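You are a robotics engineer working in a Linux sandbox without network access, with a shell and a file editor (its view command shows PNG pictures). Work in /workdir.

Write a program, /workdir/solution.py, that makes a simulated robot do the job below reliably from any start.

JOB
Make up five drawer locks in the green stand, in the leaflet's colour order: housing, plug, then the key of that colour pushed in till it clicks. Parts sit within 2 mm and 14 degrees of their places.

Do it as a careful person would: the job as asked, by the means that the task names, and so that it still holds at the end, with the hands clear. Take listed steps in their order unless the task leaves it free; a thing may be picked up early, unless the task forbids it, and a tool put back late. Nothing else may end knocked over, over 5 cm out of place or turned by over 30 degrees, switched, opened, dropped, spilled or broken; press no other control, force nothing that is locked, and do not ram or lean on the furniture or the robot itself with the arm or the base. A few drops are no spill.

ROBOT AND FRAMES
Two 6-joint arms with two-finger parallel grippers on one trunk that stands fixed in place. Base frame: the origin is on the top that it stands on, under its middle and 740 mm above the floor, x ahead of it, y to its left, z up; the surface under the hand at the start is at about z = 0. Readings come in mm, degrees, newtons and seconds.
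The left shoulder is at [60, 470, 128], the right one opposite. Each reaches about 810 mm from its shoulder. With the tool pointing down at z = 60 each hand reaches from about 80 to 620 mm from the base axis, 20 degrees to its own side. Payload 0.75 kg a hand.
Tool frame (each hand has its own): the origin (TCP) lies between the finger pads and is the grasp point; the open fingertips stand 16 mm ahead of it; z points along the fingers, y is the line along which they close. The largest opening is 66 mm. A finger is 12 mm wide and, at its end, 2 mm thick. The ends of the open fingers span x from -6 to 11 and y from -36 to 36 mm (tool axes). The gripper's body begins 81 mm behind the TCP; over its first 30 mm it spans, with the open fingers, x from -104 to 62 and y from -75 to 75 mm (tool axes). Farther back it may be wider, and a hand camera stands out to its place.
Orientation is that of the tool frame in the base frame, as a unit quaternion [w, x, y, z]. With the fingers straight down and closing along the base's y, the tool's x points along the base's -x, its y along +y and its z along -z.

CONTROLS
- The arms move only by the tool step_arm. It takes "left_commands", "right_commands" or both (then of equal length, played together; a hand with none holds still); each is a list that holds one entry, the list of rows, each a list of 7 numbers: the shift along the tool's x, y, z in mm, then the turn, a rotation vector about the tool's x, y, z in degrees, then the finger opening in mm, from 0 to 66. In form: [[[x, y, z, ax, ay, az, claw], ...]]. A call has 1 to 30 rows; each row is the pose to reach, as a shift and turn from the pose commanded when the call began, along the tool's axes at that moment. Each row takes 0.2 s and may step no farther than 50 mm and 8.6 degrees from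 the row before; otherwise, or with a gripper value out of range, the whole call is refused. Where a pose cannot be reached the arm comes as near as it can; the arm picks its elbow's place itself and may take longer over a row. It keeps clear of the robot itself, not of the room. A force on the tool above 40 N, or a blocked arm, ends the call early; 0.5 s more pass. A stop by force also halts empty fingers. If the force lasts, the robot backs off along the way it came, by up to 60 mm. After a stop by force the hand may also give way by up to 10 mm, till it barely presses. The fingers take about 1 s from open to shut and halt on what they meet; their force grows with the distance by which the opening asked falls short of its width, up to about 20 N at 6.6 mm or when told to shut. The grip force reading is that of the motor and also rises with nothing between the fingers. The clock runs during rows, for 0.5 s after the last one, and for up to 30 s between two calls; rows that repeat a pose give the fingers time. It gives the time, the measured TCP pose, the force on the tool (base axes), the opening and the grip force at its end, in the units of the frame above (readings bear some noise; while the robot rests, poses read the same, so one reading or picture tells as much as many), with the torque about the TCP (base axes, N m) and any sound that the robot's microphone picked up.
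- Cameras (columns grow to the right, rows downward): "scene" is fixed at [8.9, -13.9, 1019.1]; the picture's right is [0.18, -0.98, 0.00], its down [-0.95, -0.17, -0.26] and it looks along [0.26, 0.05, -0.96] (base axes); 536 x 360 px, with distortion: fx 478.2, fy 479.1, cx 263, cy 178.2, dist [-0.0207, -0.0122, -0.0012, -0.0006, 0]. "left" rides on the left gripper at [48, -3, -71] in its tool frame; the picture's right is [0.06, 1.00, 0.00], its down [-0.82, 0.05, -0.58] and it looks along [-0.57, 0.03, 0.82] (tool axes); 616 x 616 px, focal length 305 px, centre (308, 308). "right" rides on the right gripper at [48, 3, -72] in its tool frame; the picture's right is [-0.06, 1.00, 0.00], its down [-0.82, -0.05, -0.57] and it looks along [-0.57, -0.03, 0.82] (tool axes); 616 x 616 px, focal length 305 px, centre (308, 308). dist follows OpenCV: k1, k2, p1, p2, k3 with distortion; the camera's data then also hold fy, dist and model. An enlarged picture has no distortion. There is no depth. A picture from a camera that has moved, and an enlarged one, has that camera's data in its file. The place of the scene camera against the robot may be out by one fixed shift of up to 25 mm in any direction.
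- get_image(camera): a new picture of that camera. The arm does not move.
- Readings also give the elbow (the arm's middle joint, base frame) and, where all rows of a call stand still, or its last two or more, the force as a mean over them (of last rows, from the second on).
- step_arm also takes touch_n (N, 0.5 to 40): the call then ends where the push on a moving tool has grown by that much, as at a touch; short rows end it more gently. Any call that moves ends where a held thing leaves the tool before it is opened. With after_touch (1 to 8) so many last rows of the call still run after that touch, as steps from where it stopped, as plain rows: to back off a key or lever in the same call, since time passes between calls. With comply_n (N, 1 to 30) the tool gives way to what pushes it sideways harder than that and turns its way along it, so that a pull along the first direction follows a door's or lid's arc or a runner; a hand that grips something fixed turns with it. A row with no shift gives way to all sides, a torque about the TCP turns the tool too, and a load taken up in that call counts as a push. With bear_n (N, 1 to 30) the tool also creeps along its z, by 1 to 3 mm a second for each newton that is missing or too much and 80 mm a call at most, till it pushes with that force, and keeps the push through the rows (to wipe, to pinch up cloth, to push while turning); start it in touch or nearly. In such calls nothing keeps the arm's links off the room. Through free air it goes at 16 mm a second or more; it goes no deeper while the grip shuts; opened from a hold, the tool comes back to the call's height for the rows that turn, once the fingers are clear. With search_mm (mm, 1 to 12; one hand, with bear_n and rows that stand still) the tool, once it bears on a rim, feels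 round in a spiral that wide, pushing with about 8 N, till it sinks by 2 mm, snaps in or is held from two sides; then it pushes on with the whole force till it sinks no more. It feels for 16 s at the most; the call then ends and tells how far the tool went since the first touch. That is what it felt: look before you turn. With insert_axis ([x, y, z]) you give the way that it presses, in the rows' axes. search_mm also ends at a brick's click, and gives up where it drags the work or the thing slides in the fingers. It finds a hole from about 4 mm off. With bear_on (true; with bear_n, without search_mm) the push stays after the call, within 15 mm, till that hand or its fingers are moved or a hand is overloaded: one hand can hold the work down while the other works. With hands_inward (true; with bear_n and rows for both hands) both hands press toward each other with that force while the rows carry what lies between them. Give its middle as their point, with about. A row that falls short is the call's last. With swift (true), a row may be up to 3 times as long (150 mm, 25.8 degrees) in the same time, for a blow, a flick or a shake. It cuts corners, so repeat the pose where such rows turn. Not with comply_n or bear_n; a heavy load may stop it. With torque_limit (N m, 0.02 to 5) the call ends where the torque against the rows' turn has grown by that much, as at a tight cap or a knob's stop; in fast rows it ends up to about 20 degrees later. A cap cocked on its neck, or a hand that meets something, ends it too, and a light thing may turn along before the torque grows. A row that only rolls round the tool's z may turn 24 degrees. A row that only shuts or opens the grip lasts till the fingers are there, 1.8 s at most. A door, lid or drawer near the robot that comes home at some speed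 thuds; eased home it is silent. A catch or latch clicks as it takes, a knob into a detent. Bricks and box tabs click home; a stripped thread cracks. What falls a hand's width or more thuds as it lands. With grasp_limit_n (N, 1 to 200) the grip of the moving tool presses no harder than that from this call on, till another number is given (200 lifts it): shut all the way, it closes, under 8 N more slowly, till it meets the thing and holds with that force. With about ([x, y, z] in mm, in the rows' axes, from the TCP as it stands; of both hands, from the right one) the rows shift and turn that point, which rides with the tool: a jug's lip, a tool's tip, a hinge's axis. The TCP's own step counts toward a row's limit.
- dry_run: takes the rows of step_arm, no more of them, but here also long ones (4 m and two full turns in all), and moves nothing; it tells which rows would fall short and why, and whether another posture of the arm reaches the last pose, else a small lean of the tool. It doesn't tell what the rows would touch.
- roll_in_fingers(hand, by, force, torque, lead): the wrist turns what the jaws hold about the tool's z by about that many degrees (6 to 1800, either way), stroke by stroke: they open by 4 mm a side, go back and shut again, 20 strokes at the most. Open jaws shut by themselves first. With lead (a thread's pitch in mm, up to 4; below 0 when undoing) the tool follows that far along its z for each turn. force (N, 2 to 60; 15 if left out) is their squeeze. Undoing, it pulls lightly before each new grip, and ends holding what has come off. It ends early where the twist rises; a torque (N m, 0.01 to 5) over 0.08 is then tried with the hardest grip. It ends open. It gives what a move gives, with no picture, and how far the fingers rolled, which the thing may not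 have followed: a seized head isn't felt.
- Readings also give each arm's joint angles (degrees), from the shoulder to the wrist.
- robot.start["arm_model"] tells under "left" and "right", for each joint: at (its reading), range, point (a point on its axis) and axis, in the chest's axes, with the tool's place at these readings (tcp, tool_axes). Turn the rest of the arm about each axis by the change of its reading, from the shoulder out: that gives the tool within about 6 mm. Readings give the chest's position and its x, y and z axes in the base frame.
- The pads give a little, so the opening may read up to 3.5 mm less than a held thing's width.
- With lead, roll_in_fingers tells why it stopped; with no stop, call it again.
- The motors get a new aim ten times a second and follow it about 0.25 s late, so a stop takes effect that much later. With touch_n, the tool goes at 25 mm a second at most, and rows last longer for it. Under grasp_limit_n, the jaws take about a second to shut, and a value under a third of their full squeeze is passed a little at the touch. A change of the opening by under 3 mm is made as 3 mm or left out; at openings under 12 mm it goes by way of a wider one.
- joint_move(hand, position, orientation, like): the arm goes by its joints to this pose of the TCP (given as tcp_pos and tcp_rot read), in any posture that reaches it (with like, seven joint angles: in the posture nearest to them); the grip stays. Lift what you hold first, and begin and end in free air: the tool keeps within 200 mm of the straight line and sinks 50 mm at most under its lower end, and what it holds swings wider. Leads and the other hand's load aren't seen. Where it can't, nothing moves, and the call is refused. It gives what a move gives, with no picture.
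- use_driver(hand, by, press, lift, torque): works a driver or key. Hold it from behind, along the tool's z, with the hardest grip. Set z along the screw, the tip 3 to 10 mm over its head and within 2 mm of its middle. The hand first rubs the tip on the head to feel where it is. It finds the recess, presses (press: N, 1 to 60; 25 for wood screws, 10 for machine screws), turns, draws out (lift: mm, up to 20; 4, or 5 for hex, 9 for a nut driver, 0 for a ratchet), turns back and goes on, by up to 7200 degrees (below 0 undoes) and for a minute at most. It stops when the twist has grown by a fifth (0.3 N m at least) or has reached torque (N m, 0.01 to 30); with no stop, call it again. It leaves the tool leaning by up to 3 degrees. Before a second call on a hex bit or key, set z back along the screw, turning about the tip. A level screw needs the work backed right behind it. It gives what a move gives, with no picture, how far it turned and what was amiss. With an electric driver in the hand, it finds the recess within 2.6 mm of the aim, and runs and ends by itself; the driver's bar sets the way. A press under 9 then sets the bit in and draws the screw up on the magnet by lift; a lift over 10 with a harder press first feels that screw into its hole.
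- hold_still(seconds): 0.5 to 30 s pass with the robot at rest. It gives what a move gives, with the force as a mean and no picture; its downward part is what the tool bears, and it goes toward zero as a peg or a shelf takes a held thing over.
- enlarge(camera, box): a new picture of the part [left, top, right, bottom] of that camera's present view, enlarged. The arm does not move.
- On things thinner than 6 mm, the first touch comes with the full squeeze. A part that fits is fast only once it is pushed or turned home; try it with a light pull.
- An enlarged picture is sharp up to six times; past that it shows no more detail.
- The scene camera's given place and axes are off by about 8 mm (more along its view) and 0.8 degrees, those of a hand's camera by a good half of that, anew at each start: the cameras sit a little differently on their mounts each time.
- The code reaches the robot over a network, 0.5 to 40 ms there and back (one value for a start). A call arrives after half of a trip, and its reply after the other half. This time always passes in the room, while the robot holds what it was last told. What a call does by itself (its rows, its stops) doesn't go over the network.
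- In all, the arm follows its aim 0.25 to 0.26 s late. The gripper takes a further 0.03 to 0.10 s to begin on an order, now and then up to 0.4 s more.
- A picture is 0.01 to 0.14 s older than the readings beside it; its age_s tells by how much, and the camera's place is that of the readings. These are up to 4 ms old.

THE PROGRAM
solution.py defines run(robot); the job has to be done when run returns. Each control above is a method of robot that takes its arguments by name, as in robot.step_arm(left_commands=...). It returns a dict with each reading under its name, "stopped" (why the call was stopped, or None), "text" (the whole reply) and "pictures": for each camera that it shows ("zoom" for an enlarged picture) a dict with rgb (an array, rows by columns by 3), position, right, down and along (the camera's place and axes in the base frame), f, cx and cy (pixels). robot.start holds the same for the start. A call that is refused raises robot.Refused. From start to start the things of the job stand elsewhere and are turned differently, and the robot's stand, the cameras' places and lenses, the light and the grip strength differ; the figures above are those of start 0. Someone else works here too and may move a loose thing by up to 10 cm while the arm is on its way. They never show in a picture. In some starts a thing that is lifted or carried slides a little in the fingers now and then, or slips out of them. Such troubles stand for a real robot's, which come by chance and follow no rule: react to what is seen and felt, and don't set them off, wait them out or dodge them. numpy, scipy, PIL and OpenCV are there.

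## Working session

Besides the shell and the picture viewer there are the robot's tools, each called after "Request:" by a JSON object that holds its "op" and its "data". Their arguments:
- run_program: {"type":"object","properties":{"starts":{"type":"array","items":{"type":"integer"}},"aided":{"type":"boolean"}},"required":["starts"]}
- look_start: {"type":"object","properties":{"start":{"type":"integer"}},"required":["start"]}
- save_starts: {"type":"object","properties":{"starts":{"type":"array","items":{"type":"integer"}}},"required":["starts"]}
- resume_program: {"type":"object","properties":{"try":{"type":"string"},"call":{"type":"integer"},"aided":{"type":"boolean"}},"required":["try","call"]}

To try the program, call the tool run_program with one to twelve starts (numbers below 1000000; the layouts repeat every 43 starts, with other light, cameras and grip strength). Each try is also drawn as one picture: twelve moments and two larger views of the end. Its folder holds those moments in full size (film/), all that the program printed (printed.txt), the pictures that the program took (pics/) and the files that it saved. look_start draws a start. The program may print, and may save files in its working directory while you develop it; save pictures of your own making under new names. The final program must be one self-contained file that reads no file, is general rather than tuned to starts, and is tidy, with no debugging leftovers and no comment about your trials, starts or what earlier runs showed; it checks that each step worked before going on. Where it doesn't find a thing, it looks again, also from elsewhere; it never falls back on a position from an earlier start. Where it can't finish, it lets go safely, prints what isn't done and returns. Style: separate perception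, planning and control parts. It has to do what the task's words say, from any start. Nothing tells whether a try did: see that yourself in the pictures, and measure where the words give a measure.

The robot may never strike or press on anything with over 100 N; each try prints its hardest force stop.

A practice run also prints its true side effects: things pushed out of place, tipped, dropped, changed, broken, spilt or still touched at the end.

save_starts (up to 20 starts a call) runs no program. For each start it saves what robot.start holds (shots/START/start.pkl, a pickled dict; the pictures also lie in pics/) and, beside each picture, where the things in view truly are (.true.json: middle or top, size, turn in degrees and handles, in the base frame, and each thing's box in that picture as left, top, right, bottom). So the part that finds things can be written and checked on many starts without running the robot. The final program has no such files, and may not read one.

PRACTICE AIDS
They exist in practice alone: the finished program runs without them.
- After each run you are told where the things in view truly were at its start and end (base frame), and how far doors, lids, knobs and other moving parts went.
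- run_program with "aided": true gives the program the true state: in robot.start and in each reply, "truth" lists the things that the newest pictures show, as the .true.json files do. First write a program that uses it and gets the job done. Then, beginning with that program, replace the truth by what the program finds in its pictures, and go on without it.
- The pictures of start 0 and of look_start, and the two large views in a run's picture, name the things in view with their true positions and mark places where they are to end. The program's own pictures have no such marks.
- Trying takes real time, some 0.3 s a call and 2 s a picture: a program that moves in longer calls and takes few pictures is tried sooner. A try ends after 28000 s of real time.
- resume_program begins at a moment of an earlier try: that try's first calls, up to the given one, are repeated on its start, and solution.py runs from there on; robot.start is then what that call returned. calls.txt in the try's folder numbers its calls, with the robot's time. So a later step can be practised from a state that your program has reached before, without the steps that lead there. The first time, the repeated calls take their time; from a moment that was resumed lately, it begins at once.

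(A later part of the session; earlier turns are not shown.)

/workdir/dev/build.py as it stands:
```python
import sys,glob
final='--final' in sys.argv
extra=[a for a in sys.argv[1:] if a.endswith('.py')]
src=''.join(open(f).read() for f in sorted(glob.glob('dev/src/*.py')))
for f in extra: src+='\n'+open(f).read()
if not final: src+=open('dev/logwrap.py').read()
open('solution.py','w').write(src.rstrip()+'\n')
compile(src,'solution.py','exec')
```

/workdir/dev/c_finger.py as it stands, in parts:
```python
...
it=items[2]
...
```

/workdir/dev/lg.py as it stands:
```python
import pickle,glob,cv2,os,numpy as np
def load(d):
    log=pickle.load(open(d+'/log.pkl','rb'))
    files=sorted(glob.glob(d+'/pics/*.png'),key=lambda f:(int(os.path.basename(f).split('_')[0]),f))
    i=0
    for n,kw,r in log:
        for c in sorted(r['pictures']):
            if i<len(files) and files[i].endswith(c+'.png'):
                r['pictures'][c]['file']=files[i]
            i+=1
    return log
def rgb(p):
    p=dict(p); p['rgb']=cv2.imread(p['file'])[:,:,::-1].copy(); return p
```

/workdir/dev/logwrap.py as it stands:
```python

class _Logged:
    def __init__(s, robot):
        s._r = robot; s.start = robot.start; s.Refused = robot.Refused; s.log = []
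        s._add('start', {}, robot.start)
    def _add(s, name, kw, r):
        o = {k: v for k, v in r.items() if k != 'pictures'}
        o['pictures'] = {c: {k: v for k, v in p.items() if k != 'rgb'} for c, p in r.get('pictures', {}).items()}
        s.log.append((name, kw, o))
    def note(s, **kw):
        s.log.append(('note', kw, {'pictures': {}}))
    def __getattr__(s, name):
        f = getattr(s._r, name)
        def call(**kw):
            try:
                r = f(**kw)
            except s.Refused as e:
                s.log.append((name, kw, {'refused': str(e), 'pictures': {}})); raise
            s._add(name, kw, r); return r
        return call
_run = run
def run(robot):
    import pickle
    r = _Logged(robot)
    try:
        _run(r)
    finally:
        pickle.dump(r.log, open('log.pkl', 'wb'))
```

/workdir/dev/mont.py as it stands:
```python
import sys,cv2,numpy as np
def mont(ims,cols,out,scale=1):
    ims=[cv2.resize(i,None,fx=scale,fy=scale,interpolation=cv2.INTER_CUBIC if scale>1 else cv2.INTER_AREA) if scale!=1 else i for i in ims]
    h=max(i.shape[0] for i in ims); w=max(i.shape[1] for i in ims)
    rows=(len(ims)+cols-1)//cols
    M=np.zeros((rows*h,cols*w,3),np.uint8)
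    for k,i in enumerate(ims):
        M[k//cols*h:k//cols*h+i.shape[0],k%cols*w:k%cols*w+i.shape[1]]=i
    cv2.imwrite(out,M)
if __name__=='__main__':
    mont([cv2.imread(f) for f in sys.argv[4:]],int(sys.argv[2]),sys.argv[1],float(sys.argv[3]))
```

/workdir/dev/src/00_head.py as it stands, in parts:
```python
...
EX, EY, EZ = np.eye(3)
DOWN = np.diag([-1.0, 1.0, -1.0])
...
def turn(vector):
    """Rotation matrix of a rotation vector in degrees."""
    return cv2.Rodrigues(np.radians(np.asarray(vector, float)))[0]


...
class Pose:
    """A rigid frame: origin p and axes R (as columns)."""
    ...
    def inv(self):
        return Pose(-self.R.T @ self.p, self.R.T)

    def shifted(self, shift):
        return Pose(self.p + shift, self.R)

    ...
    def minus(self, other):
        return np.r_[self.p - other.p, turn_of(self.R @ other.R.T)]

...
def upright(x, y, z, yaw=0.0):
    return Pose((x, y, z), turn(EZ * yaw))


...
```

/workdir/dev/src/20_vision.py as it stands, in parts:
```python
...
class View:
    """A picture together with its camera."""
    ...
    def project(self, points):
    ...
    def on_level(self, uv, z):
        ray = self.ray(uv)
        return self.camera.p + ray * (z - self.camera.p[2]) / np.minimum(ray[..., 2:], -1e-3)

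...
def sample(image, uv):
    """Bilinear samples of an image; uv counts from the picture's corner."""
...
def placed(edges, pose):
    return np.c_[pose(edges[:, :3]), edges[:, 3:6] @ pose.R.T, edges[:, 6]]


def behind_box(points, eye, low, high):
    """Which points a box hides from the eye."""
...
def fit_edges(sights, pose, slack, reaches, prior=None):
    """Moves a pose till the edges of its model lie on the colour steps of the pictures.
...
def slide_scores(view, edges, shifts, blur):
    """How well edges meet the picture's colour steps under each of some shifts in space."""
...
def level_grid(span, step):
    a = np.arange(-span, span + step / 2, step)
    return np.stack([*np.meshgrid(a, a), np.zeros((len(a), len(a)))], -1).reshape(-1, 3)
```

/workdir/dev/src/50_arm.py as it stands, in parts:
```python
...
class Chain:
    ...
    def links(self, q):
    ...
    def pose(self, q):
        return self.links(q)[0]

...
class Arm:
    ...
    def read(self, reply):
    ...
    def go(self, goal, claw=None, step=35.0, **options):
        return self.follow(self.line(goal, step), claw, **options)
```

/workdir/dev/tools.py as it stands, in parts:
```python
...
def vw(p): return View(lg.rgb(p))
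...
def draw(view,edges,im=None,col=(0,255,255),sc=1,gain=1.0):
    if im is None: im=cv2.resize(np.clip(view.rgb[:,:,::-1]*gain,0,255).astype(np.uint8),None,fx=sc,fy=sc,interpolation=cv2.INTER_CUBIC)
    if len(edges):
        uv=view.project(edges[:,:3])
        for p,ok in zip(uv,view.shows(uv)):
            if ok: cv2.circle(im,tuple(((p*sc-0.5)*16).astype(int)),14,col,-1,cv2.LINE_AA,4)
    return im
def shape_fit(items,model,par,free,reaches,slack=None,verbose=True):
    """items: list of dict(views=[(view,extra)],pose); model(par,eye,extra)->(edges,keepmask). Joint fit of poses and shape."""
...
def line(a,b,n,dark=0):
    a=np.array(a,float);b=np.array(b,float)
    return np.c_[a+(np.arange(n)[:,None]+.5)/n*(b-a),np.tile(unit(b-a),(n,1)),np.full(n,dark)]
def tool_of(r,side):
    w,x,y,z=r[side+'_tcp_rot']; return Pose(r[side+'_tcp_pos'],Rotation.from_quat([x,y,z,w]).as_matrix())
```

View /workdir/view/m1.png

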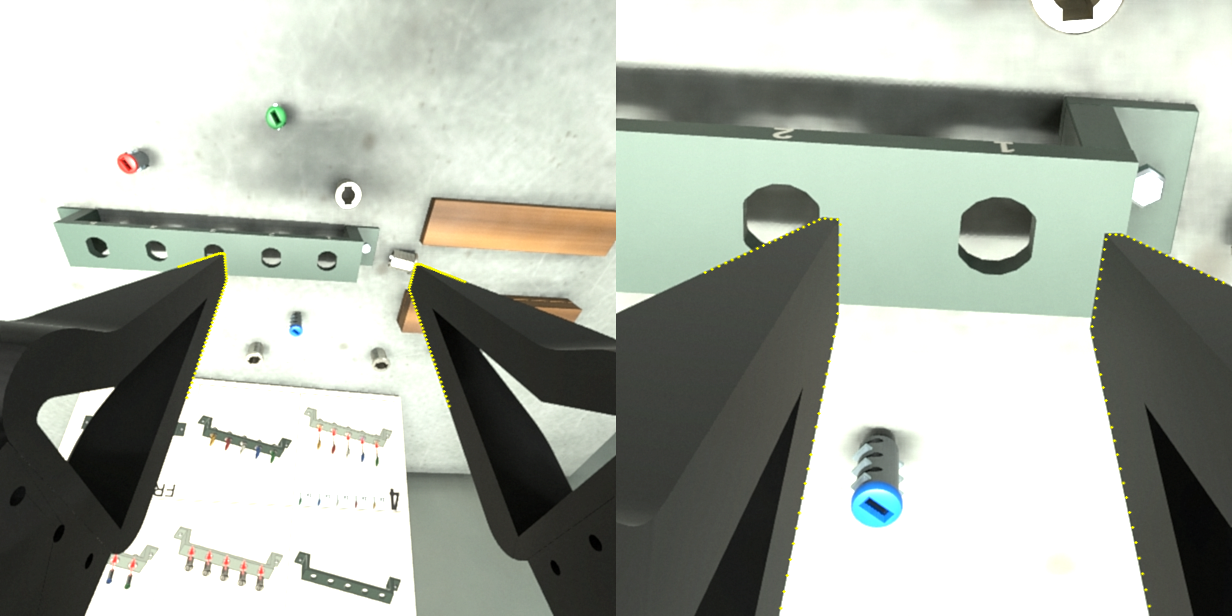

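```bash
cd /workdir; cat >> dev/c_finger.py <<'E'
import pickle
offs=[]
for s in range(46):
    st=pickle.load(open(f'shots/{s}/start.pkl','rb'))
    for side in ['left','right']:
        v=View(st['pictures'][side]); v.camera=tool_of(st,side).inv()*v.camera
        f=fit_edges([(v,lambda eye:model(par,eye,66.)[0])],Pose(),[4,4,4,.4,.4,.4],[12,8,6,4,3,2,1])
        offs.append([*f.pose.minus(Pose()),f.score,*v.camera.p])
offs=np.array(offs); ok=offs[:,6]>0.6; print(ok.mean(),offs[ok].mean(0),offs[ok].std(0),abs(offs[ok]).max(0))
E
python3 dev/c_finger.py | tail -2
cat > dev/c_stand.py <<'E'
from tools import *
def hole(p,n=24):
    a=(np.arange(n)+.5)*2*np.pi/n; r=p['r']; x=r*np.cos(a); y=r*np.sin(a); fl=abs(np.cos(a))>0.88
    x=np.where(fl,np.sign(x)*p['fl'],x); t=np.c_[-np.sin(a),np.cos(a),0*a]; t[fl]=np.c_[0*a,np.sign(x),0*a][fl]
    return np.c_[x,y,0*a,t,0*a]
def model(p,eye,ex):
    L,W,H,t,lg_,F,ft=p['L'],p['W'],p['H'],p['t'],p['leg'],p['F'],p['ft']
    E=[]
    for s in (1,-1):
        E+=[line((-L,s*W,0),(L,s*W,0),80),line((s*L,-W,0),(s*L,W,0),12),line((-L+lg_,s*W,-t),(L-lg_,s*W,-t),60)]
        E+=[line((s*F,-W,ft-H),(s*F,W,ft-H),12)]
        for u in (1,-1):
            E+=[line((s*L,u*W,ft-H),(s*L,u*W,0),10),line((s*(L-lg_),u*W,-H),(s*(L-lg_),u*W,-t),10),line((s*L,u*W,ft-H),(s*F,u*W,ft-H),6),line((s*(L-lg_),u*W,-H),(s*F,u*W,-H),8)]
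    for k in range(5):
        h=hole(p); h[:,0]+=50*(k-2); E.append(h)
    e=np.vstack(E); keep=np.ones(len(e),bool)
    for lo,hi in [((-L,-W,-t),(L,W,0)),((-L,-W,-H),(-L+lg_,W,0)),((L-lg_,-W,-H),(L,W,0)),((-F,-W,-H),(-L,W,ft-H)),((L,-W,-H),(F,W,ft-H))]:
        keep&=~behind_box(e[:,:3],eye,lo,hi)
    return e,keep
par=dict(L=130,W=20,H=38,t=5,leg=12,F=150,ft=3,r=10,fl=8.8)
def vis(par):
    def m(eye):
        e,k=model(par,eye,0); return e[k]
    return m
items=[]
for d,c in [('runs/008_start0',(307,-57)),('runs/008_start7',None)]:
    log=lg.load(d); nn={'left':0,'right':0}
    for n,kw,r in log:
        if 'left_tcp_pos' in r: last=r
        if n=='get_image' and kw['camera']=='scene':
            v=vw(r['pictures']['scene']); best=[]
            for yaw in range(-100,-79,2):
                g=level_grid(100,2.5); P=upright(300,-40,38,yaw); s=slide_scores(v,placed(vis(par)(P.inv()(v.camera.p)),P),g,0.8); best.append((s.max(),P.shifted(g[s.argmax()])))
            s,P=max(best,key=lambda b:b[0]); f=fit_edges([(v,vis(par))],P,[10,10,.01,.01,.01,3],[5,4,3]); S=f.pose; print(d,s,f.score,S.p,S.yaw)
        if n=='get_image' and kw['camera']!='scene':
            side=kw['camera']; nn[side]+=1
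            if nn[side]<6: continue
            v=vw(r['pictures'][side]); v.hidden=cv2.dilate(cv2.morphologyEx((v.rgb.max(2)<45).astype(np.uint8),cv2.MORPH_OPEN,np.ones((15,15))),np.ones((7,7)))
            best=[]
            for yaw in (-4,-2,0,2,4):
                g=level_grid(40,2.5); P=Pose(S.p,turn(EZ*yaw)@S.R); s=slide_scores(v,placed(vis(par)(P.inv()(v.camera.p)),P),g,2.5); best.append((s.max(),P.shifted(g[s.argmax()])))
            s,P=max(best,key=lambda b:b[0]); f=fit_edges([(v,vis(par))],P,[15,15,15,4,4,4],[8,6,5,4,3,2,1.5,1])
            print(side,'%.2f %.2f'%(s,f.score),f.count,f.pose.minus(S))
            if f.score>0.5 and f.count>200: items.append(dict(views=[(v,0)],pose=f.pose,run=d,side=side,reply=last,S=S))
par=shape_fit(items,model,par,list(par),[3,2,2,1.5,1,1,.7,.7,.5])
import pickle; pickle.dump([(i['run'],i['side'],i['reply'],i['pose'].p,i['pose'].R,i['views'][0][0].camera.p,i['views'][0][0].camera.R) for i in items],open('dev/standobs.pkl','wb'))
mont([draw(it['views'][0][0],placed(vis(par)(it['pose'].inv()(it['views'][0][0].camera.p)),it['pose']),sc=1.3) for it in items[1:20:12]],2,'view/m1.png')
E
python3 dev/c_stand.py
```

```text
[ 2.83  1.02 -0.21 -0.17 -0.3  -0.51]
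0.9891304347826086 [  2.57  -0.32  -0.27  -0.02   0.02  -0.03   0.92  47.47  -0.01 -71.51] [3.69 2.89 3.98 0.31 0.22 0.32 0.02 0.37 2.89 0.28] [11.23  7.58  9.62  0.75  0.64  1.04  0.95 48.51  3.69 72.16]
runs/008_start0 0.7626097320228494 0.6718095011147163 [300.13 -87.45  38.  ] -90.03858478041987
left 0.32 0.59 111 [ 13.3   14.31 -13.12   6.12  -2.24  -0.71]
left 0.76 0.70 339 [23.49 10.92 -2.4   1.75 -1.83 -0.6 ]
left 0.76 0.55 457 [12.45 15.66 -0.33  2.17  0.08 -1.64]
left 0.78 0.65 309 [21.9  14.55 -0.78  2.47 -0.6  -0.64]
left 0.79 0.75 224 [15.38 14.51 -9.81  1.87 -1.18 -1.38]
left 0.67 0.63 331 [21.61 15.28  0.18  2.34 -1.27 -0.22]
left 0.78 0.60 443 [19.59 14.18  0.5   2.42 -4.24 -1.18]
left 0.72 0.66 460 [22.8  15.75 -0.65  2.08 -1.93 -0.38]
left 0.77 0.64 331 [14.87 17.48 -2.92  2.77 -1.48 -1.02]
left 0.73 0.64 268 [24.66 13.45  5.16  2.11 -2.3   0.41]
left 0.39 0.58 140 [20.16 16.32  0.91  3.88 -0.85 -0.5 ]
left 0.18 0.67 48 [11.6  27.2  -2.27 -1.58 -1.78 -0.82]
left 0.77 0.56 348 [ 16.     9.74 -11.46  -0.11  -1.01  -1.06]
left 0.22 0.70 45 [12.07 29.13  0.66 -1.02 -6.09 -1.56]
right 0.58 0.62 259 [20.81  0.32 -3.04 -1.21 -2.07  3.56]
right 0.64 0.69 256 [16.61  2.9  -3.17 -1.29 -2.    3.72]
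right 0.74 0.65 297 [17.77  3.5  -2.39 -2.1  -0.36  3.63]
right 0.65 0.69 350 [16.74 -1.8  -3.79 -1.87 -1.3   3.7 ]
right 0.65 0.69 388 [14.99  1.3  -4.32 -1.22 -1.67  3.81]
right 0.69 0.63 361 [19.7   0.26 -2.05 -1.2  -1.31  3.77]
right 0.69 0.66 430 [14.32 -0.14 -3.9  -1.85 -1.47  3.69]
right 0.75 0.70 329 [18.05  4.09 -2.26 -1.09 -2.44  3.84]
right 0.66 0.70 225 [16.19  0.02 -5.39 -2.71 -1.59  3.61]
right 0.65 0.62 390 [16.76  1.17 -4.53 -1.84 -1.85  3.88]
right 0.33 0.17 154 [-32.29 -18.54  14.17   4.83  -1.08   2.11]
right 0.57 0.75 153 [ 8.13  1.51 -7.75 -1.13 -1.44  3.93]
right 0.80 0.65 330 [ 6.89  0.11 -2.2  -1.32 -0.84  3.95]
right 0.73 0.68 272 [ 1.87  0.63 -5.17 -0.66 -1.08  3.82]
runs/008_start7 0.74600341796875 0.5972138959355575 [322.4   26.51  38.  ] -90.46383900722077
left 0.58 0.67 233 [-10.72  -1.86  -4.54   1.07  -2.45  -0.88]
left 0.73 0.63 301 [ -0.94 -11.22  -2.15   0.99  -0.68  -0.32]
left 0.78 0.58 410 [-3.25 -7.3  -1.86  1.    0.66 -0.63]
left 0.77 0.63 377 [-1.91 -7.66 -2.95  0.97 -1.61 -0.46]
left 0.69 0.66 298 [-3.59 -8.14 -6.43  0.63 -0.51 -0.78]
left 0.64 0.63 441 [-5.94  0.6  -3.16  0.15  0.15 -0.17]
left 0.79 0.62 436 [ -2.79 -12.4   -2.35   0.8   -1.42  -0.66]
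left 0.73 0.66 414 [-1.62 -2.98 -2.94  0.69 -0.95 -0.3 ]
left 0.76 0.65 450 [-8.16 -1.89 -4.27  0.93 -1.11 -0.57]
left 0.83 0.66 388 [-5.04  1.56  0.54 -0.01 -1.44  0.06]
left 0.81 0.63 278 [-3.33  0.57  1.04  1.05  0.53 -0.1 ]
left 0.56 0.65 200 [-12.17   1.95  -6.75   2.34  -0.27  -0.5 ]
left 0.77 0.72 333 [ -5.4  -11.67  -9.38   0.69  -0.49  -0.65]
left 0.65 0.41 195 [-3.45 30.86 -8.59 -5.39 -8.39 -0.7 ]
right 0.60 0.65 319 [ -4.99 -13.82   1.14  -2.14   1.28  -0.48]
right 0.63 0.64 201 [ -5.42 -13.15   0.4   -2.36   1.01  -0.24]
right 0.62 0.65 206 [ -5.12 -14.72   1.9   -2.56   1.95  -0.95]
right 0.71 0.72 252 [ -4.41 -13.31   0.75  -2.01   0.87  -0.6 ]
right 0.62 0.64 191 [ -6.09 -12.2    1.05  -2.43   0.31   0.13]
right 0.77 0.61 290 [ -5.36 -12.25   4.38  -2.11  -0.63  -0.51]
right 0.83 0.65 314 [ -5.95 -14.76   1.91  -2.65  -0.06  -0.62]
right 0.79 0.61 404 [ -5.21 -12.96   1.17  -2.3    1.1   -0.46]
right 0.62 0.72 155 [ -6.5  -11.27   2.72   0.42   0.68  -0.12]
right 0.82 0.62 352 [ -5.96 -12.29   1.75  -1.6    2.14  -0.4 ]
right 0.33 0.44 107 [39.02 40.23 -4.19  1.29 -8.09 -2.33]
right 0.44 0.33 306 [ 29.43 -31.43  25.    -1.89   0.    -0.35]
right 0.83 0.68 378 [ -8.4  -15.06   2.66  -1.5   -0.34  -0.34]
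right 0.31 0.58 86 [ -6.89 -19.23  -1.99  -5.78  -1.33  -0.58]
score 0.75 L=130.00(0.05) W=20.06(0.01) H=43.23(0.37) t=7.17(0.13) leg=11.64(0.09) F=151.92(0.08) ft=4.95(0.35) r=9.57(0.01) fl=8.48(0.02)
```

```bash
cd /workdir
cat > dev/c_kin.py <<'E'
from tools import *
import pickle,io,contextlib
g={}
with contextlib.redirect_stdout(io.StringIO()): exec(open('dev/c_finger.py').read().split('import pickle')[0],g)
HE={}
for (d,side),it in zip([(d,s) for d in ['runs/008_start0','runs/008_start7'] for s in ('left','right')],g['items']):
    HE[d,side]=(it['pose']*Pose((-2.57,0,0))).inv()*it['views'][0][0].camera
obs=pickle.load(open('dev/standobs.pkl','rb'))
class Rb: pass
data={}
for d in ['runs/008_start0','runs/008_start7']:
    log=lg.load(d); rb=Rb(); rb.start=log[0][2]
    for side in ('left','right'):
        A=Arm(rb,side); way={}; q=A.q; w=np.zeros(6)
        for n,kw,r in log:
            if n=='step_arm':
                A.read(r); w=np.clip(w+(A.q-q)/0.4,-1,1); q=A.q; way[r['time_s']]=w
        for run,s,r,p,R,cp,cR in obs:
            if run==d and s==side:
                A.read(r); tool=Pose(p,R).inv()*Pose(cp,cR)*HE[d,side].inv()
                if abs(tool.R[2,2])>0 and np.linalg.norm(tool.p)<220: data.setdefault(d,[]).append((side,A.chain,A.q.copy(),way[r['time_s']],tool))
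def grav(ch,q):
    tool,ax,pts=ch.links(q); com=tool([0,0,-120]); out=np.zeros(6)
    masses=[(1.5,(pts[1]+pts[2])/2,1),(1.0,(pts[2]+pts[3])/2,2),(0.8,pts[4],3),(1.0,com,5)]
    for m,c,k in masses:
        for j in range(k+1): out[j]+=ax[j]@np.cross((c-pts[j])/1000,[0,0,-9.81*m])
    return out
for mode in ['off','off+sag','off+sag+back']:
  print(mode)
  for d,D in data.items():
    def res(x,full=False):
        S=upright(x[0],x[1],44,x[2]); out=[]
        for side,ch,q,w,tool in D:
            o=x[3:9] if side=='left' else x[9:15]
            dq=o+(x[15:21]*grav(ch,q) if 'sag' in mode else 0)+(x[21:27]*w if 'back' in mode else 0)
            out.append((S*tool).minus(ch.pose(q+dq)))
        out=np.array(out)
        return out if full else np.r_[(out/[1,1,1,.3,.3,.3]).ravel(),x[3:15]/2,x[15:21]/1,x[21:]/1]
    x=np.zeros(27); x[:3]=310,-50,-90; x=least_squares(res,x,loss='soft_l1').x
    print(d,x[:3],x[3:9],x[9:15],x[15:21],x[21:]); print('   mad',1.48*np.median(abs(res(x,1)),0),'max',abs(res(x,1)).max(0))
E
python3 dev/c_kin.py
```

```text
off
runs/008_start0 [317.73 -79.07 -90.32] [-1.64 -0.22  0.15  3.44 -0.01 -1.81] [-0.99 -0.21 -0.09  2.25 -0.38  1.88] [0. 0. 0. 0. 0. 0.] [0. 0. 0. 0. 0. 0.]
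   mad [0.82 0.53 0.68 0.24 0.32 0.13] max [4.58 1.72 2.23 0.53 2.21 0.26]
runs/008_start7 [316.62  23.07 -89.35] [-1.36 -0.45  0.92  1.77 -0.46 -0.52] [ 0.05  0.19 -0.51  0.92 -1.12 -2.27] [0. 0. 0. 0. 0. 0.] [0. 0. 0. 0. 0. 0.]
   mad [1.05 0.38 0.51 0.25 0.61 0.1 ] max [3.24 0.78 1.12 0.44 1.57 0.21]
off+sag
runs/008_start0 [317.78 -78.9  -90.31] [-1.66 -0.15  0.06  3.46 -0.02 -1.81] [-0.99 -0.09 -0.28  2.27 -0.35  1.87] [-0.   -0.01  0.02  0.1  -0.23 -0.  ] [0. 0. 0. 0. 0. 0.]
   mad [0.87 0.51 0.59 0.25 0.31 0.14] max [4.59 1.59 2.32 0.55 2.2  0.27]
runs/008_start7 [315.32  23.63 -89.3 ] [-1.27 -1.12  1.31  1.78 -0.61 -0.41] [ 0.21 -0.23 -0.44  0.91 -1.15 -2.16] [ 0.    0.04 -0.    0.04  0.06 -0.  ] [0. 0. 0. 0. 0. 0.]
   mad [1.17 0.34 0.39 0.29 0.61 0.09] max [3.3  0.77 1.07 0.43 1.62 0.21]
off+sag+back
runs/008_start0 [317.71 -79.19 -90.31] [-1.64 -0.11  0.11  3.45  0.03 -1.79] [-1.01 -0.15 -0.09  2.27 -0.36  1.83] [-0.   -0.01  0.01 -0.02 -0.51 -0.  ] [ 0.03 -0.04 -0.07 -0.02 -0.09 -0.09]
   mad [0.83 0.48 0.73 0.32 0.31 0.1 ] max [4.89 1.35 2.28 0.56 2.09 0.22]
runs/008_start7 [315.66  23.52 -89.24] [-1.29 -1.06  1.23  1.78 -0.59 -0.36] [ 0.16 -0.18 -0.52  0.92 -1.09 -2.29] [-0.    0.03  0.   -0.01 -0.09 -0.  ] [-0.04  0.02  0.02 -0.04 -0.02 -0.  ]
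   mad [1.17 0.39 0.38 0.28 0.59 0.13] max [3.43 0.68 0.95 0.43 1.6  0.25]
```

```bash
cd /workdir
cat > dev/t4.py <<'E'
from tools import *
import pickle
exec(open('dev/c_stand.py').read().split('items=[]')[0])
par.update(H=44,t=7.5,F=152,ft=5,r=9.6,fl=8.5)
out={}
for s in range(43):
    st=pickle.load(open(f'shots/{s}/start.pkl','rb')); v=View(st['pictures']['scene']); best=[]
    for yaw in range(-99,-80,3):
        g=level_grid(150,3); P=upright(280,0,44,yaw); e=placed(vis(par)(P.inv()(v.camera.p)),P); e=np.r_[e[:-120:6],e[-120::2]]; sc=slide_scores(v,e,g,0.9); best.append((sc.max(),P.shifted(g[sc.argmax()])))
    sc,P=max(best,key=lambda b:b[0]); f=fit_edges([(v,vis(par))],P,[10,10,.01,.01,.01,3],[5,4,3]); S=f.pose
    # correct scene error by true boxes
    T=json.load(open(f'shots/{s}/pics/000_scene.true.json'))['things']; d=[]
    for t in T:
        if 'box' in t and ('plug' in t['name'] or 'housing' in t['name']) and 'holder' not in t['name']:
            b=t['box']; d.append(np.array(t['centre'])-v.on_level(np.array([(b[0]+b[2])/2,(b[1]+b[3])/2]),t['centre'][2]))
    d=np.median(d,0); S=S.shifted(d); out[s]=(S.p,S.yaw)
    lf=[t for c in ['scene','left','right'] for t in json.load(open(f'shots/{s}/pics/000_{c}.true.json'))['things'] if t['name']=='leaflet']
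    H=S(np.c_[np.arange(-100,101,50),np.zeros((5,2))])
    print(s,'%.2f'%f.score,S.p[:2].round(),round(S.yaw),'off',d[:2].round(),'L5 %d R1 %d'%(np.hypot(*(H[4,:2]-[60,470])),np.hypot(*(H[0,:2]-[60,-470]))),(lf[0]['centre'][:2],lf[0]['yaw']) if lf else '')
pickle.dump(out,open('dev/stands.pkl','wb'))
E
python3 dev/t4.py
```

```text
0 0.68 [314. -81.] -90 off [15.  6.] L5 698 R1 551 
1 0.75 [263.  17.] -91 off [  1. -29.] L5 588 R1 621 
2 0.66 [316. -82.] -90 off [-19.  -7.] L5 700 R1 550 
3 0.42 [379. 101.] -92 off [ -3. -18.] L5 565 R1 743 
4 0.76 [215. -34.] -90 off [ -6. -23.] L5 623 R1 558 ([507.0, -104.0], -96.0)
5 0.71 [164. -32.] -90 off [-8.  6.] L5 611 R1 547 
6 0.72 [215.  20.] -90 off [15. 37.] L5 571 R1 610 ([477.0, -81.0], -86.0)
7 0.63 [312.  15.] -90 off [ -8. -11.] L5 608 R1 637 
8 0.64 [313. -79.] -91 off [8. 1.] L5 696 R1 552 
9 0.69 [215. -81.] -90 off [-16.  -3.] L5 669 R1 512 ([492.0, -76.0], -90.0)
10 0.62 [315.  62.] -90 off [-28. -36.] L5 568 R1 681 
11 0.75 [263. -32.] -90 off [-8.  5.] L5 635 R1 575 
12 0.70 [313. -86.] -90 off [ 13. -23.] L5 702 R1 546 
13 0.68 [264. -33.] -90 off [ -7. -11.] L5 636 R1 574 ([556.0, 20.0], -88.0)
14 0.69 [321. -80.] -89 off [14. 25.] L5 700 R1 554 
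15 0.70 [213. -81.] -90 off [-19.  14.] L5 669 R1 512 ([523.0, -92.0], -89.0)
16 0.65 [313.  65.] -90 off [-20.  -9.] L5 564 R1 683 
17 0.65 [215. -80.] -90 off [-5.  6.] L5 668 R1 513 ([501.0, -142.0], -90.0)
18 0.65 [315. -84.] -90 off [-6. -9.] L5 702 R1 548 
19 0.61 [315. -87.] -90 off [-18.   2.] L5 704 R1 546 
20 0.69 [263.  69.] -90 off [-11.  23.] L5 540 R1 670 
21 0.68 [312. -82.] -91 off [ 8. -0.] L5 698 R1 549 
22 0.54 [266.  70.] -89 off [-12.   6.] L5 541 R1 671 
23 0.59 [316. -84.] -90 off [-16. -22.] L5 702 R1 548 
24 0.64 [315. -81.] -90 off [-2. 20.] L5 699 R1 551 
25 0.64 [312. -90.] -91 off [-20.   8.] L5 706 R1 542 
26 0.63 [315. -82.] -90 off [-10.  37.] L5 699 R1 551 
27 0.71 [268. -32.] -89 off [3. 9.] L5 636 R1 576 
28 0.72 [316. -84.] -89 off [-11.   1.] L5 702 R1 548 
29 0.37 [380. 132.] -86 off [-12.  -8.] L5 546 R1 768 
30 0.70 [262. -32.] -91 off [ -7. -16.] L5 635 R1 574 ([494.0, -52.0], -94.0)
31 0.59 [214.  14.] -90 off [-18. -21.] L5 577 R1 603 
32 0.66 [313. -81.] -90 off [-4. -9.] L5 698 R1 550 ([595.0, -169.0], -97.0)
33 0.59 [316. -42.] -90 off [-11. -27.] L5 663 R1 586 
34 0.68 [263. -39.] -90 off [ -3. -41.] L5 642 R1 568 
35 0.69 [268. -33.] -89 off [ -5. -16.] L5 638 R1 575 
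36 0.63 [266. -35.] -90 off [-22. -17.] L5 639 R1 573 
37 0.64 [264.  14.] -90 off [-1. -1.] L5 591 R1 618 
38 0.67 [266.  66.] -90 off [15. -9.] L5 544 R1 668 
39 0.64 [210. -92.] -90 off [-38.  15.] L5 679 R1 500 
40 0.58 [317. -92.] -90 off [-26.  24.] L5 710 R1 542 
41 0.69 [266. -31.] -90 off [ 7. -8.] L5 635 R1 576 ([548.0, 4.0], -96.0)
42 0.61 [263. -33.] -90 off [27. 16.] L5 636 R1 574 
```

```bash
cd /workdir
cat > dev/x2.py <<'E'
def run(robot):
    L=Arm(robot,'left'); R=Arm(robot,'right')
    def tp(x,y,z,yaw=0,tx=0,ty=0): return Pose((x,y,z),turn([tx,ty,0])@turn(EZ*yaw)@DOWN)
    R.go(tp(250,-400,250))
    L.go(tp(220,170,200))
    R.go(tp(220,-130,250,90,45))
    robot.get_image(camera='right')
    L.go(tp(220,170,200,-90),claw=24)
    robot.get_image(camera='right')
    L.go(tp(220,170,200,90),claw=24)
    robot.get_image(camera='right')
    L.go(tp(220,170,200,0),claw=24)
    robot.get_image(camera='right')
E
python3 dev/build.py dev/x2.py
```

```text
(no output)
```

Request:
{"op": "run_program", "data": {"starts": [0]}}

```text
start 0: the program ran to its end; ended at 18 s after 10 calls; force stops 0; side effects: none; picture: runs/009_start0/film.png
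truly, at the start (base frame, mm): drawer lock housing middle [330.0, 357.0, 12.0], turned 151.0 degrees; green-capped plug middle [205.0, 242.0, 17.0], turned -175.0 degrees; drawer lock housing middle [198.0, 320.0, 12.0], turned -170.0 degrees; blue-capped plug middle [414.0, -18.0, 17.0], turned -106.0 degrees; drawer lock housing middle [376.0, -60.0, 12.0], turned -88.0 degrees; white-capped plug middle [436.0, -111.0, 17.0], turned 31.0 degrees; drawer lock housing middle [249.0, -1.0, 12.0], turned -19.0 degrees; red-capped plug middle [213.0, 4.0, 17.0], turned -97.0 degrees; drawer lock housing middle [449.0, 51.0, 12.0], turned 14.0 degrees; yellow-capped plug middle [239.0, 264.0, 17.0], turned -106.0 degrees; green key middle [326.0, -330.0, 31.0], turned -83.0 degrees; blue key middle [339.0, -437.0, 31.0], turned -83.0 degrees; white key middle [330.0, -366.0, 31.0], turned -83.0 degrees; red key middle [321.0, -295.0, 31.0], turned -83.0 degrees; yellow key middle [335.0, -402.0, 31.0], turned -83.0 degrees; shell board middle [285.0, 210.0, 6.0], turned -90.0 degrees
truly, at the end (base frame, mm): drawer lock housing middle [330.0, 357.0, 12.0], turned 151.0 degrees; green-capped plug middle [205.0, 242.0, 17.0], turned -175.0 degrees; drawer lock housing middle [198.0, 320.0, 12.0], turned -170.0 degrees; blue-capped plug middle [414.0, -18.0, 17.0], turned -106.0 degrees; drawer lock housing middle [376.0, -60.0, 12.0], turned -88.0 degrees; white-capped plug middle [436.0, -111.0, 17.0], turned 31.0 degrees; drawer lock housing middle [249.0, -1.0, 12.0], turned -19.0 degrees; red-capped plug middle [213.0, 4.0, 17.0], turned -97.0 degrees; drawer lock housing middle [449.0, 51.0, 12.0], turned 14.0 degrees; yellow-capped plug middle [239.0, 264.0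, 17.0], turned -106.0 degrees; shell board middle [285.0, 210.0, 6.0], turned -90.0 degrees; plug holder middle [385.0, 210.0, 12.0], turned -90.0 degrees; key holder middle [330.0, -366.0, 16.0], turned -83.0 degrees; leaflet middle [595.0, -97.0, 133.0], turned -87.0 degrees
```

```bash
cd /workdir; cat > dev/t5.py <<'E'
from tools import *
log=lg.load('runs/009_start0'); ims=[]
for n,kw,r in log:
    if 'left_tcp_pos' in r: last=r
    if n=='get_image':
        v=vw(r['pictures']['right']); T=tool_of(last,'left'); im=np.clip(v.rgb[:,:,::-1]*2.2,0,255).astype(np.uint8)
        C=T([[x,y,z] for x in(-104,62) for y in(-75,75) for z in(-81,-111)]); uv=v.project(C).astype(int)
        for i in range(8):
            for b in (1,2,4):
                if not i&b: cv2.line(im,tuple(uv[i]),tuple(uv[i|b]),(0,0,255),1)
        for p in ([0,0,0],[48,-3,-71]): cv2.circle(im,tuple(v.project(T(p)).astype(int)),3,(0,255,0),-1)
        ims.append(cv2.resize(im[60:400,140:480][::-1,::-1],None,fx=2,fy=2,interpolation=cv2.INTER_CUBIC))
mont(ims,2,'view/m1.png')
E
python3 dev/t5.py
```

```text
(no output)
```

View /workdir/view/m1.png

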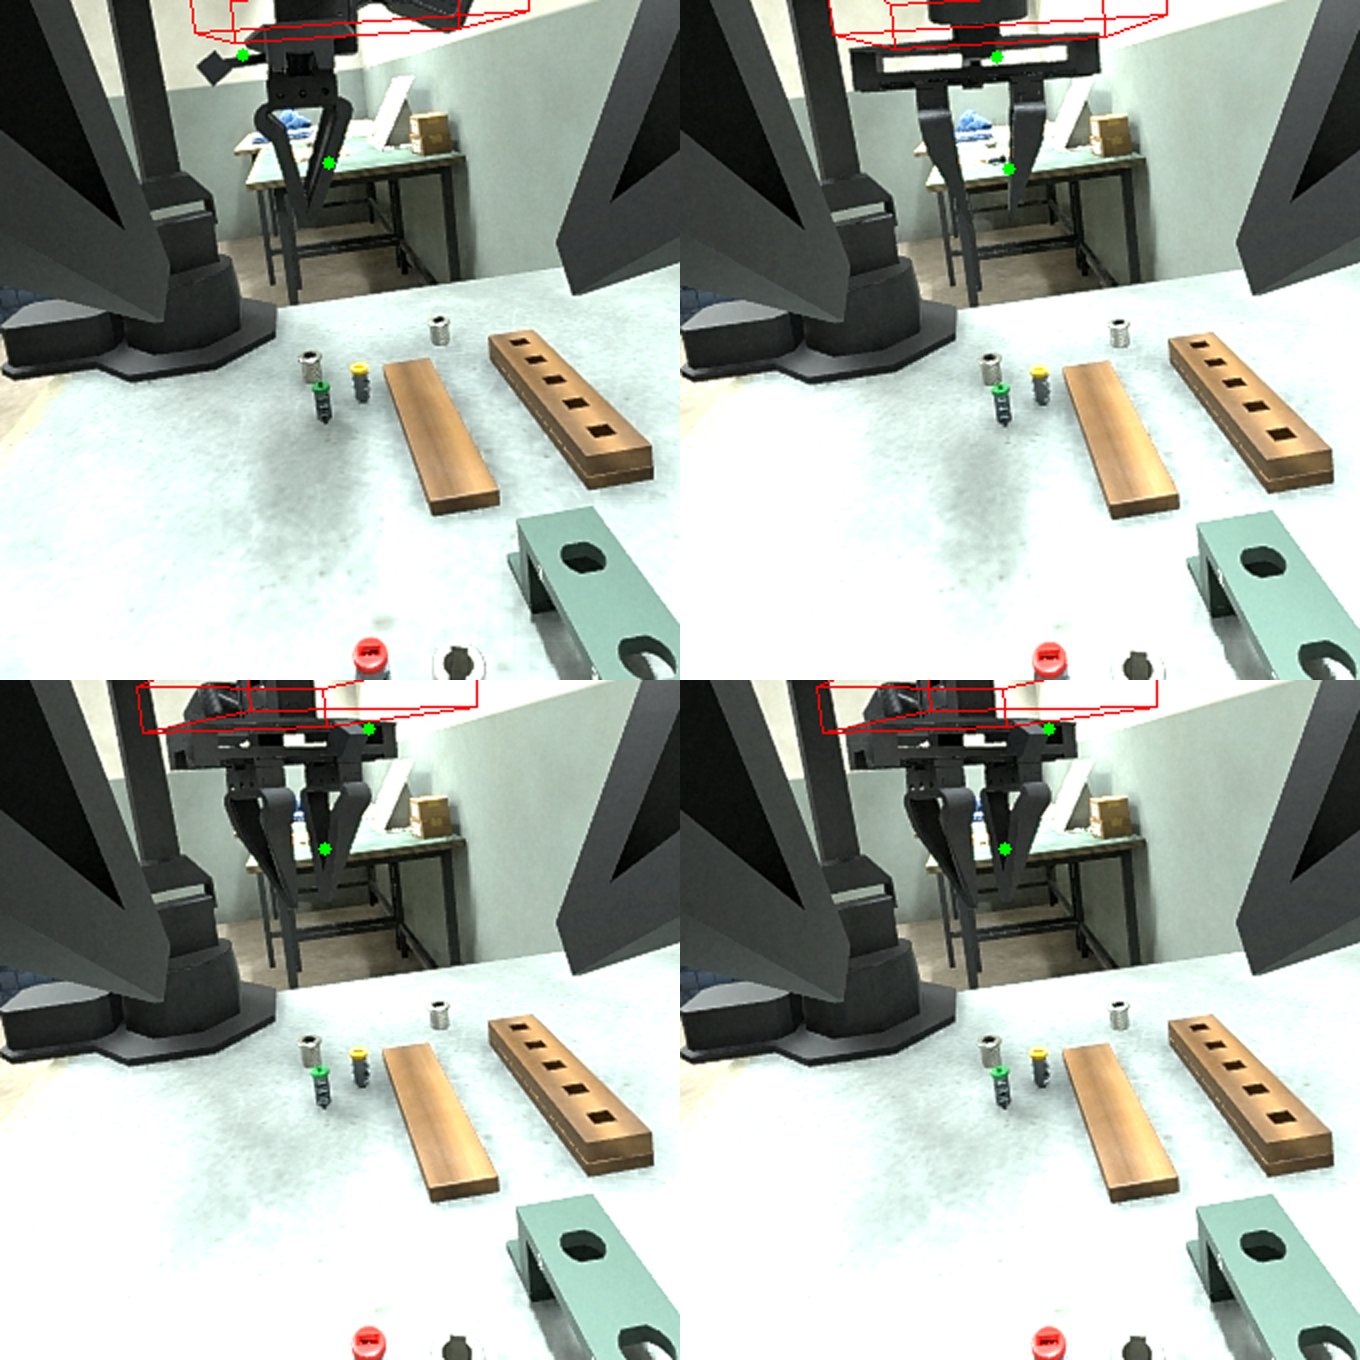

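```bash
cd /workdir; cat > dev/t5.py <<'E'
from tools import *
log=lg.load('runs/009_start0'); ims=[]
for n,kw,r in log:
    if 'left_tcp_pos' in r: last=r
    if n=='get_image' and len(ims)<2:
        v=vw(r['pictures']['right']); T=tool_of(last,'left')
        a=np.arange(-130,130,1/3); z=np.arange(-240,40,1/3); A,Z=np.meshgrid(a,z)
        P=np.stack([A,0*A,Z],-1) if not ims else np.stack([0*A,A,Z],-1)
        im=np.clip(sample(v.rgb,v.project(T(P)))[:,:,::-1]*2.2,0,255).astype(np.uint8)
        for k in range(0,im.shape[0],60): cv2.line(im,(0,k),(780,k),(0,0,255) if k==720 else (0,160,0),1)
        for k in range(30,im.shape[1],60): cv2.line(im,(k,0),(k,840),(0,0,255) if k==390 else (0,160,0),1)
        ims.append(im)
mont(ims,2,'view/m1.png')
E
python3 dev/t5.py
```

```text
(no output)
```

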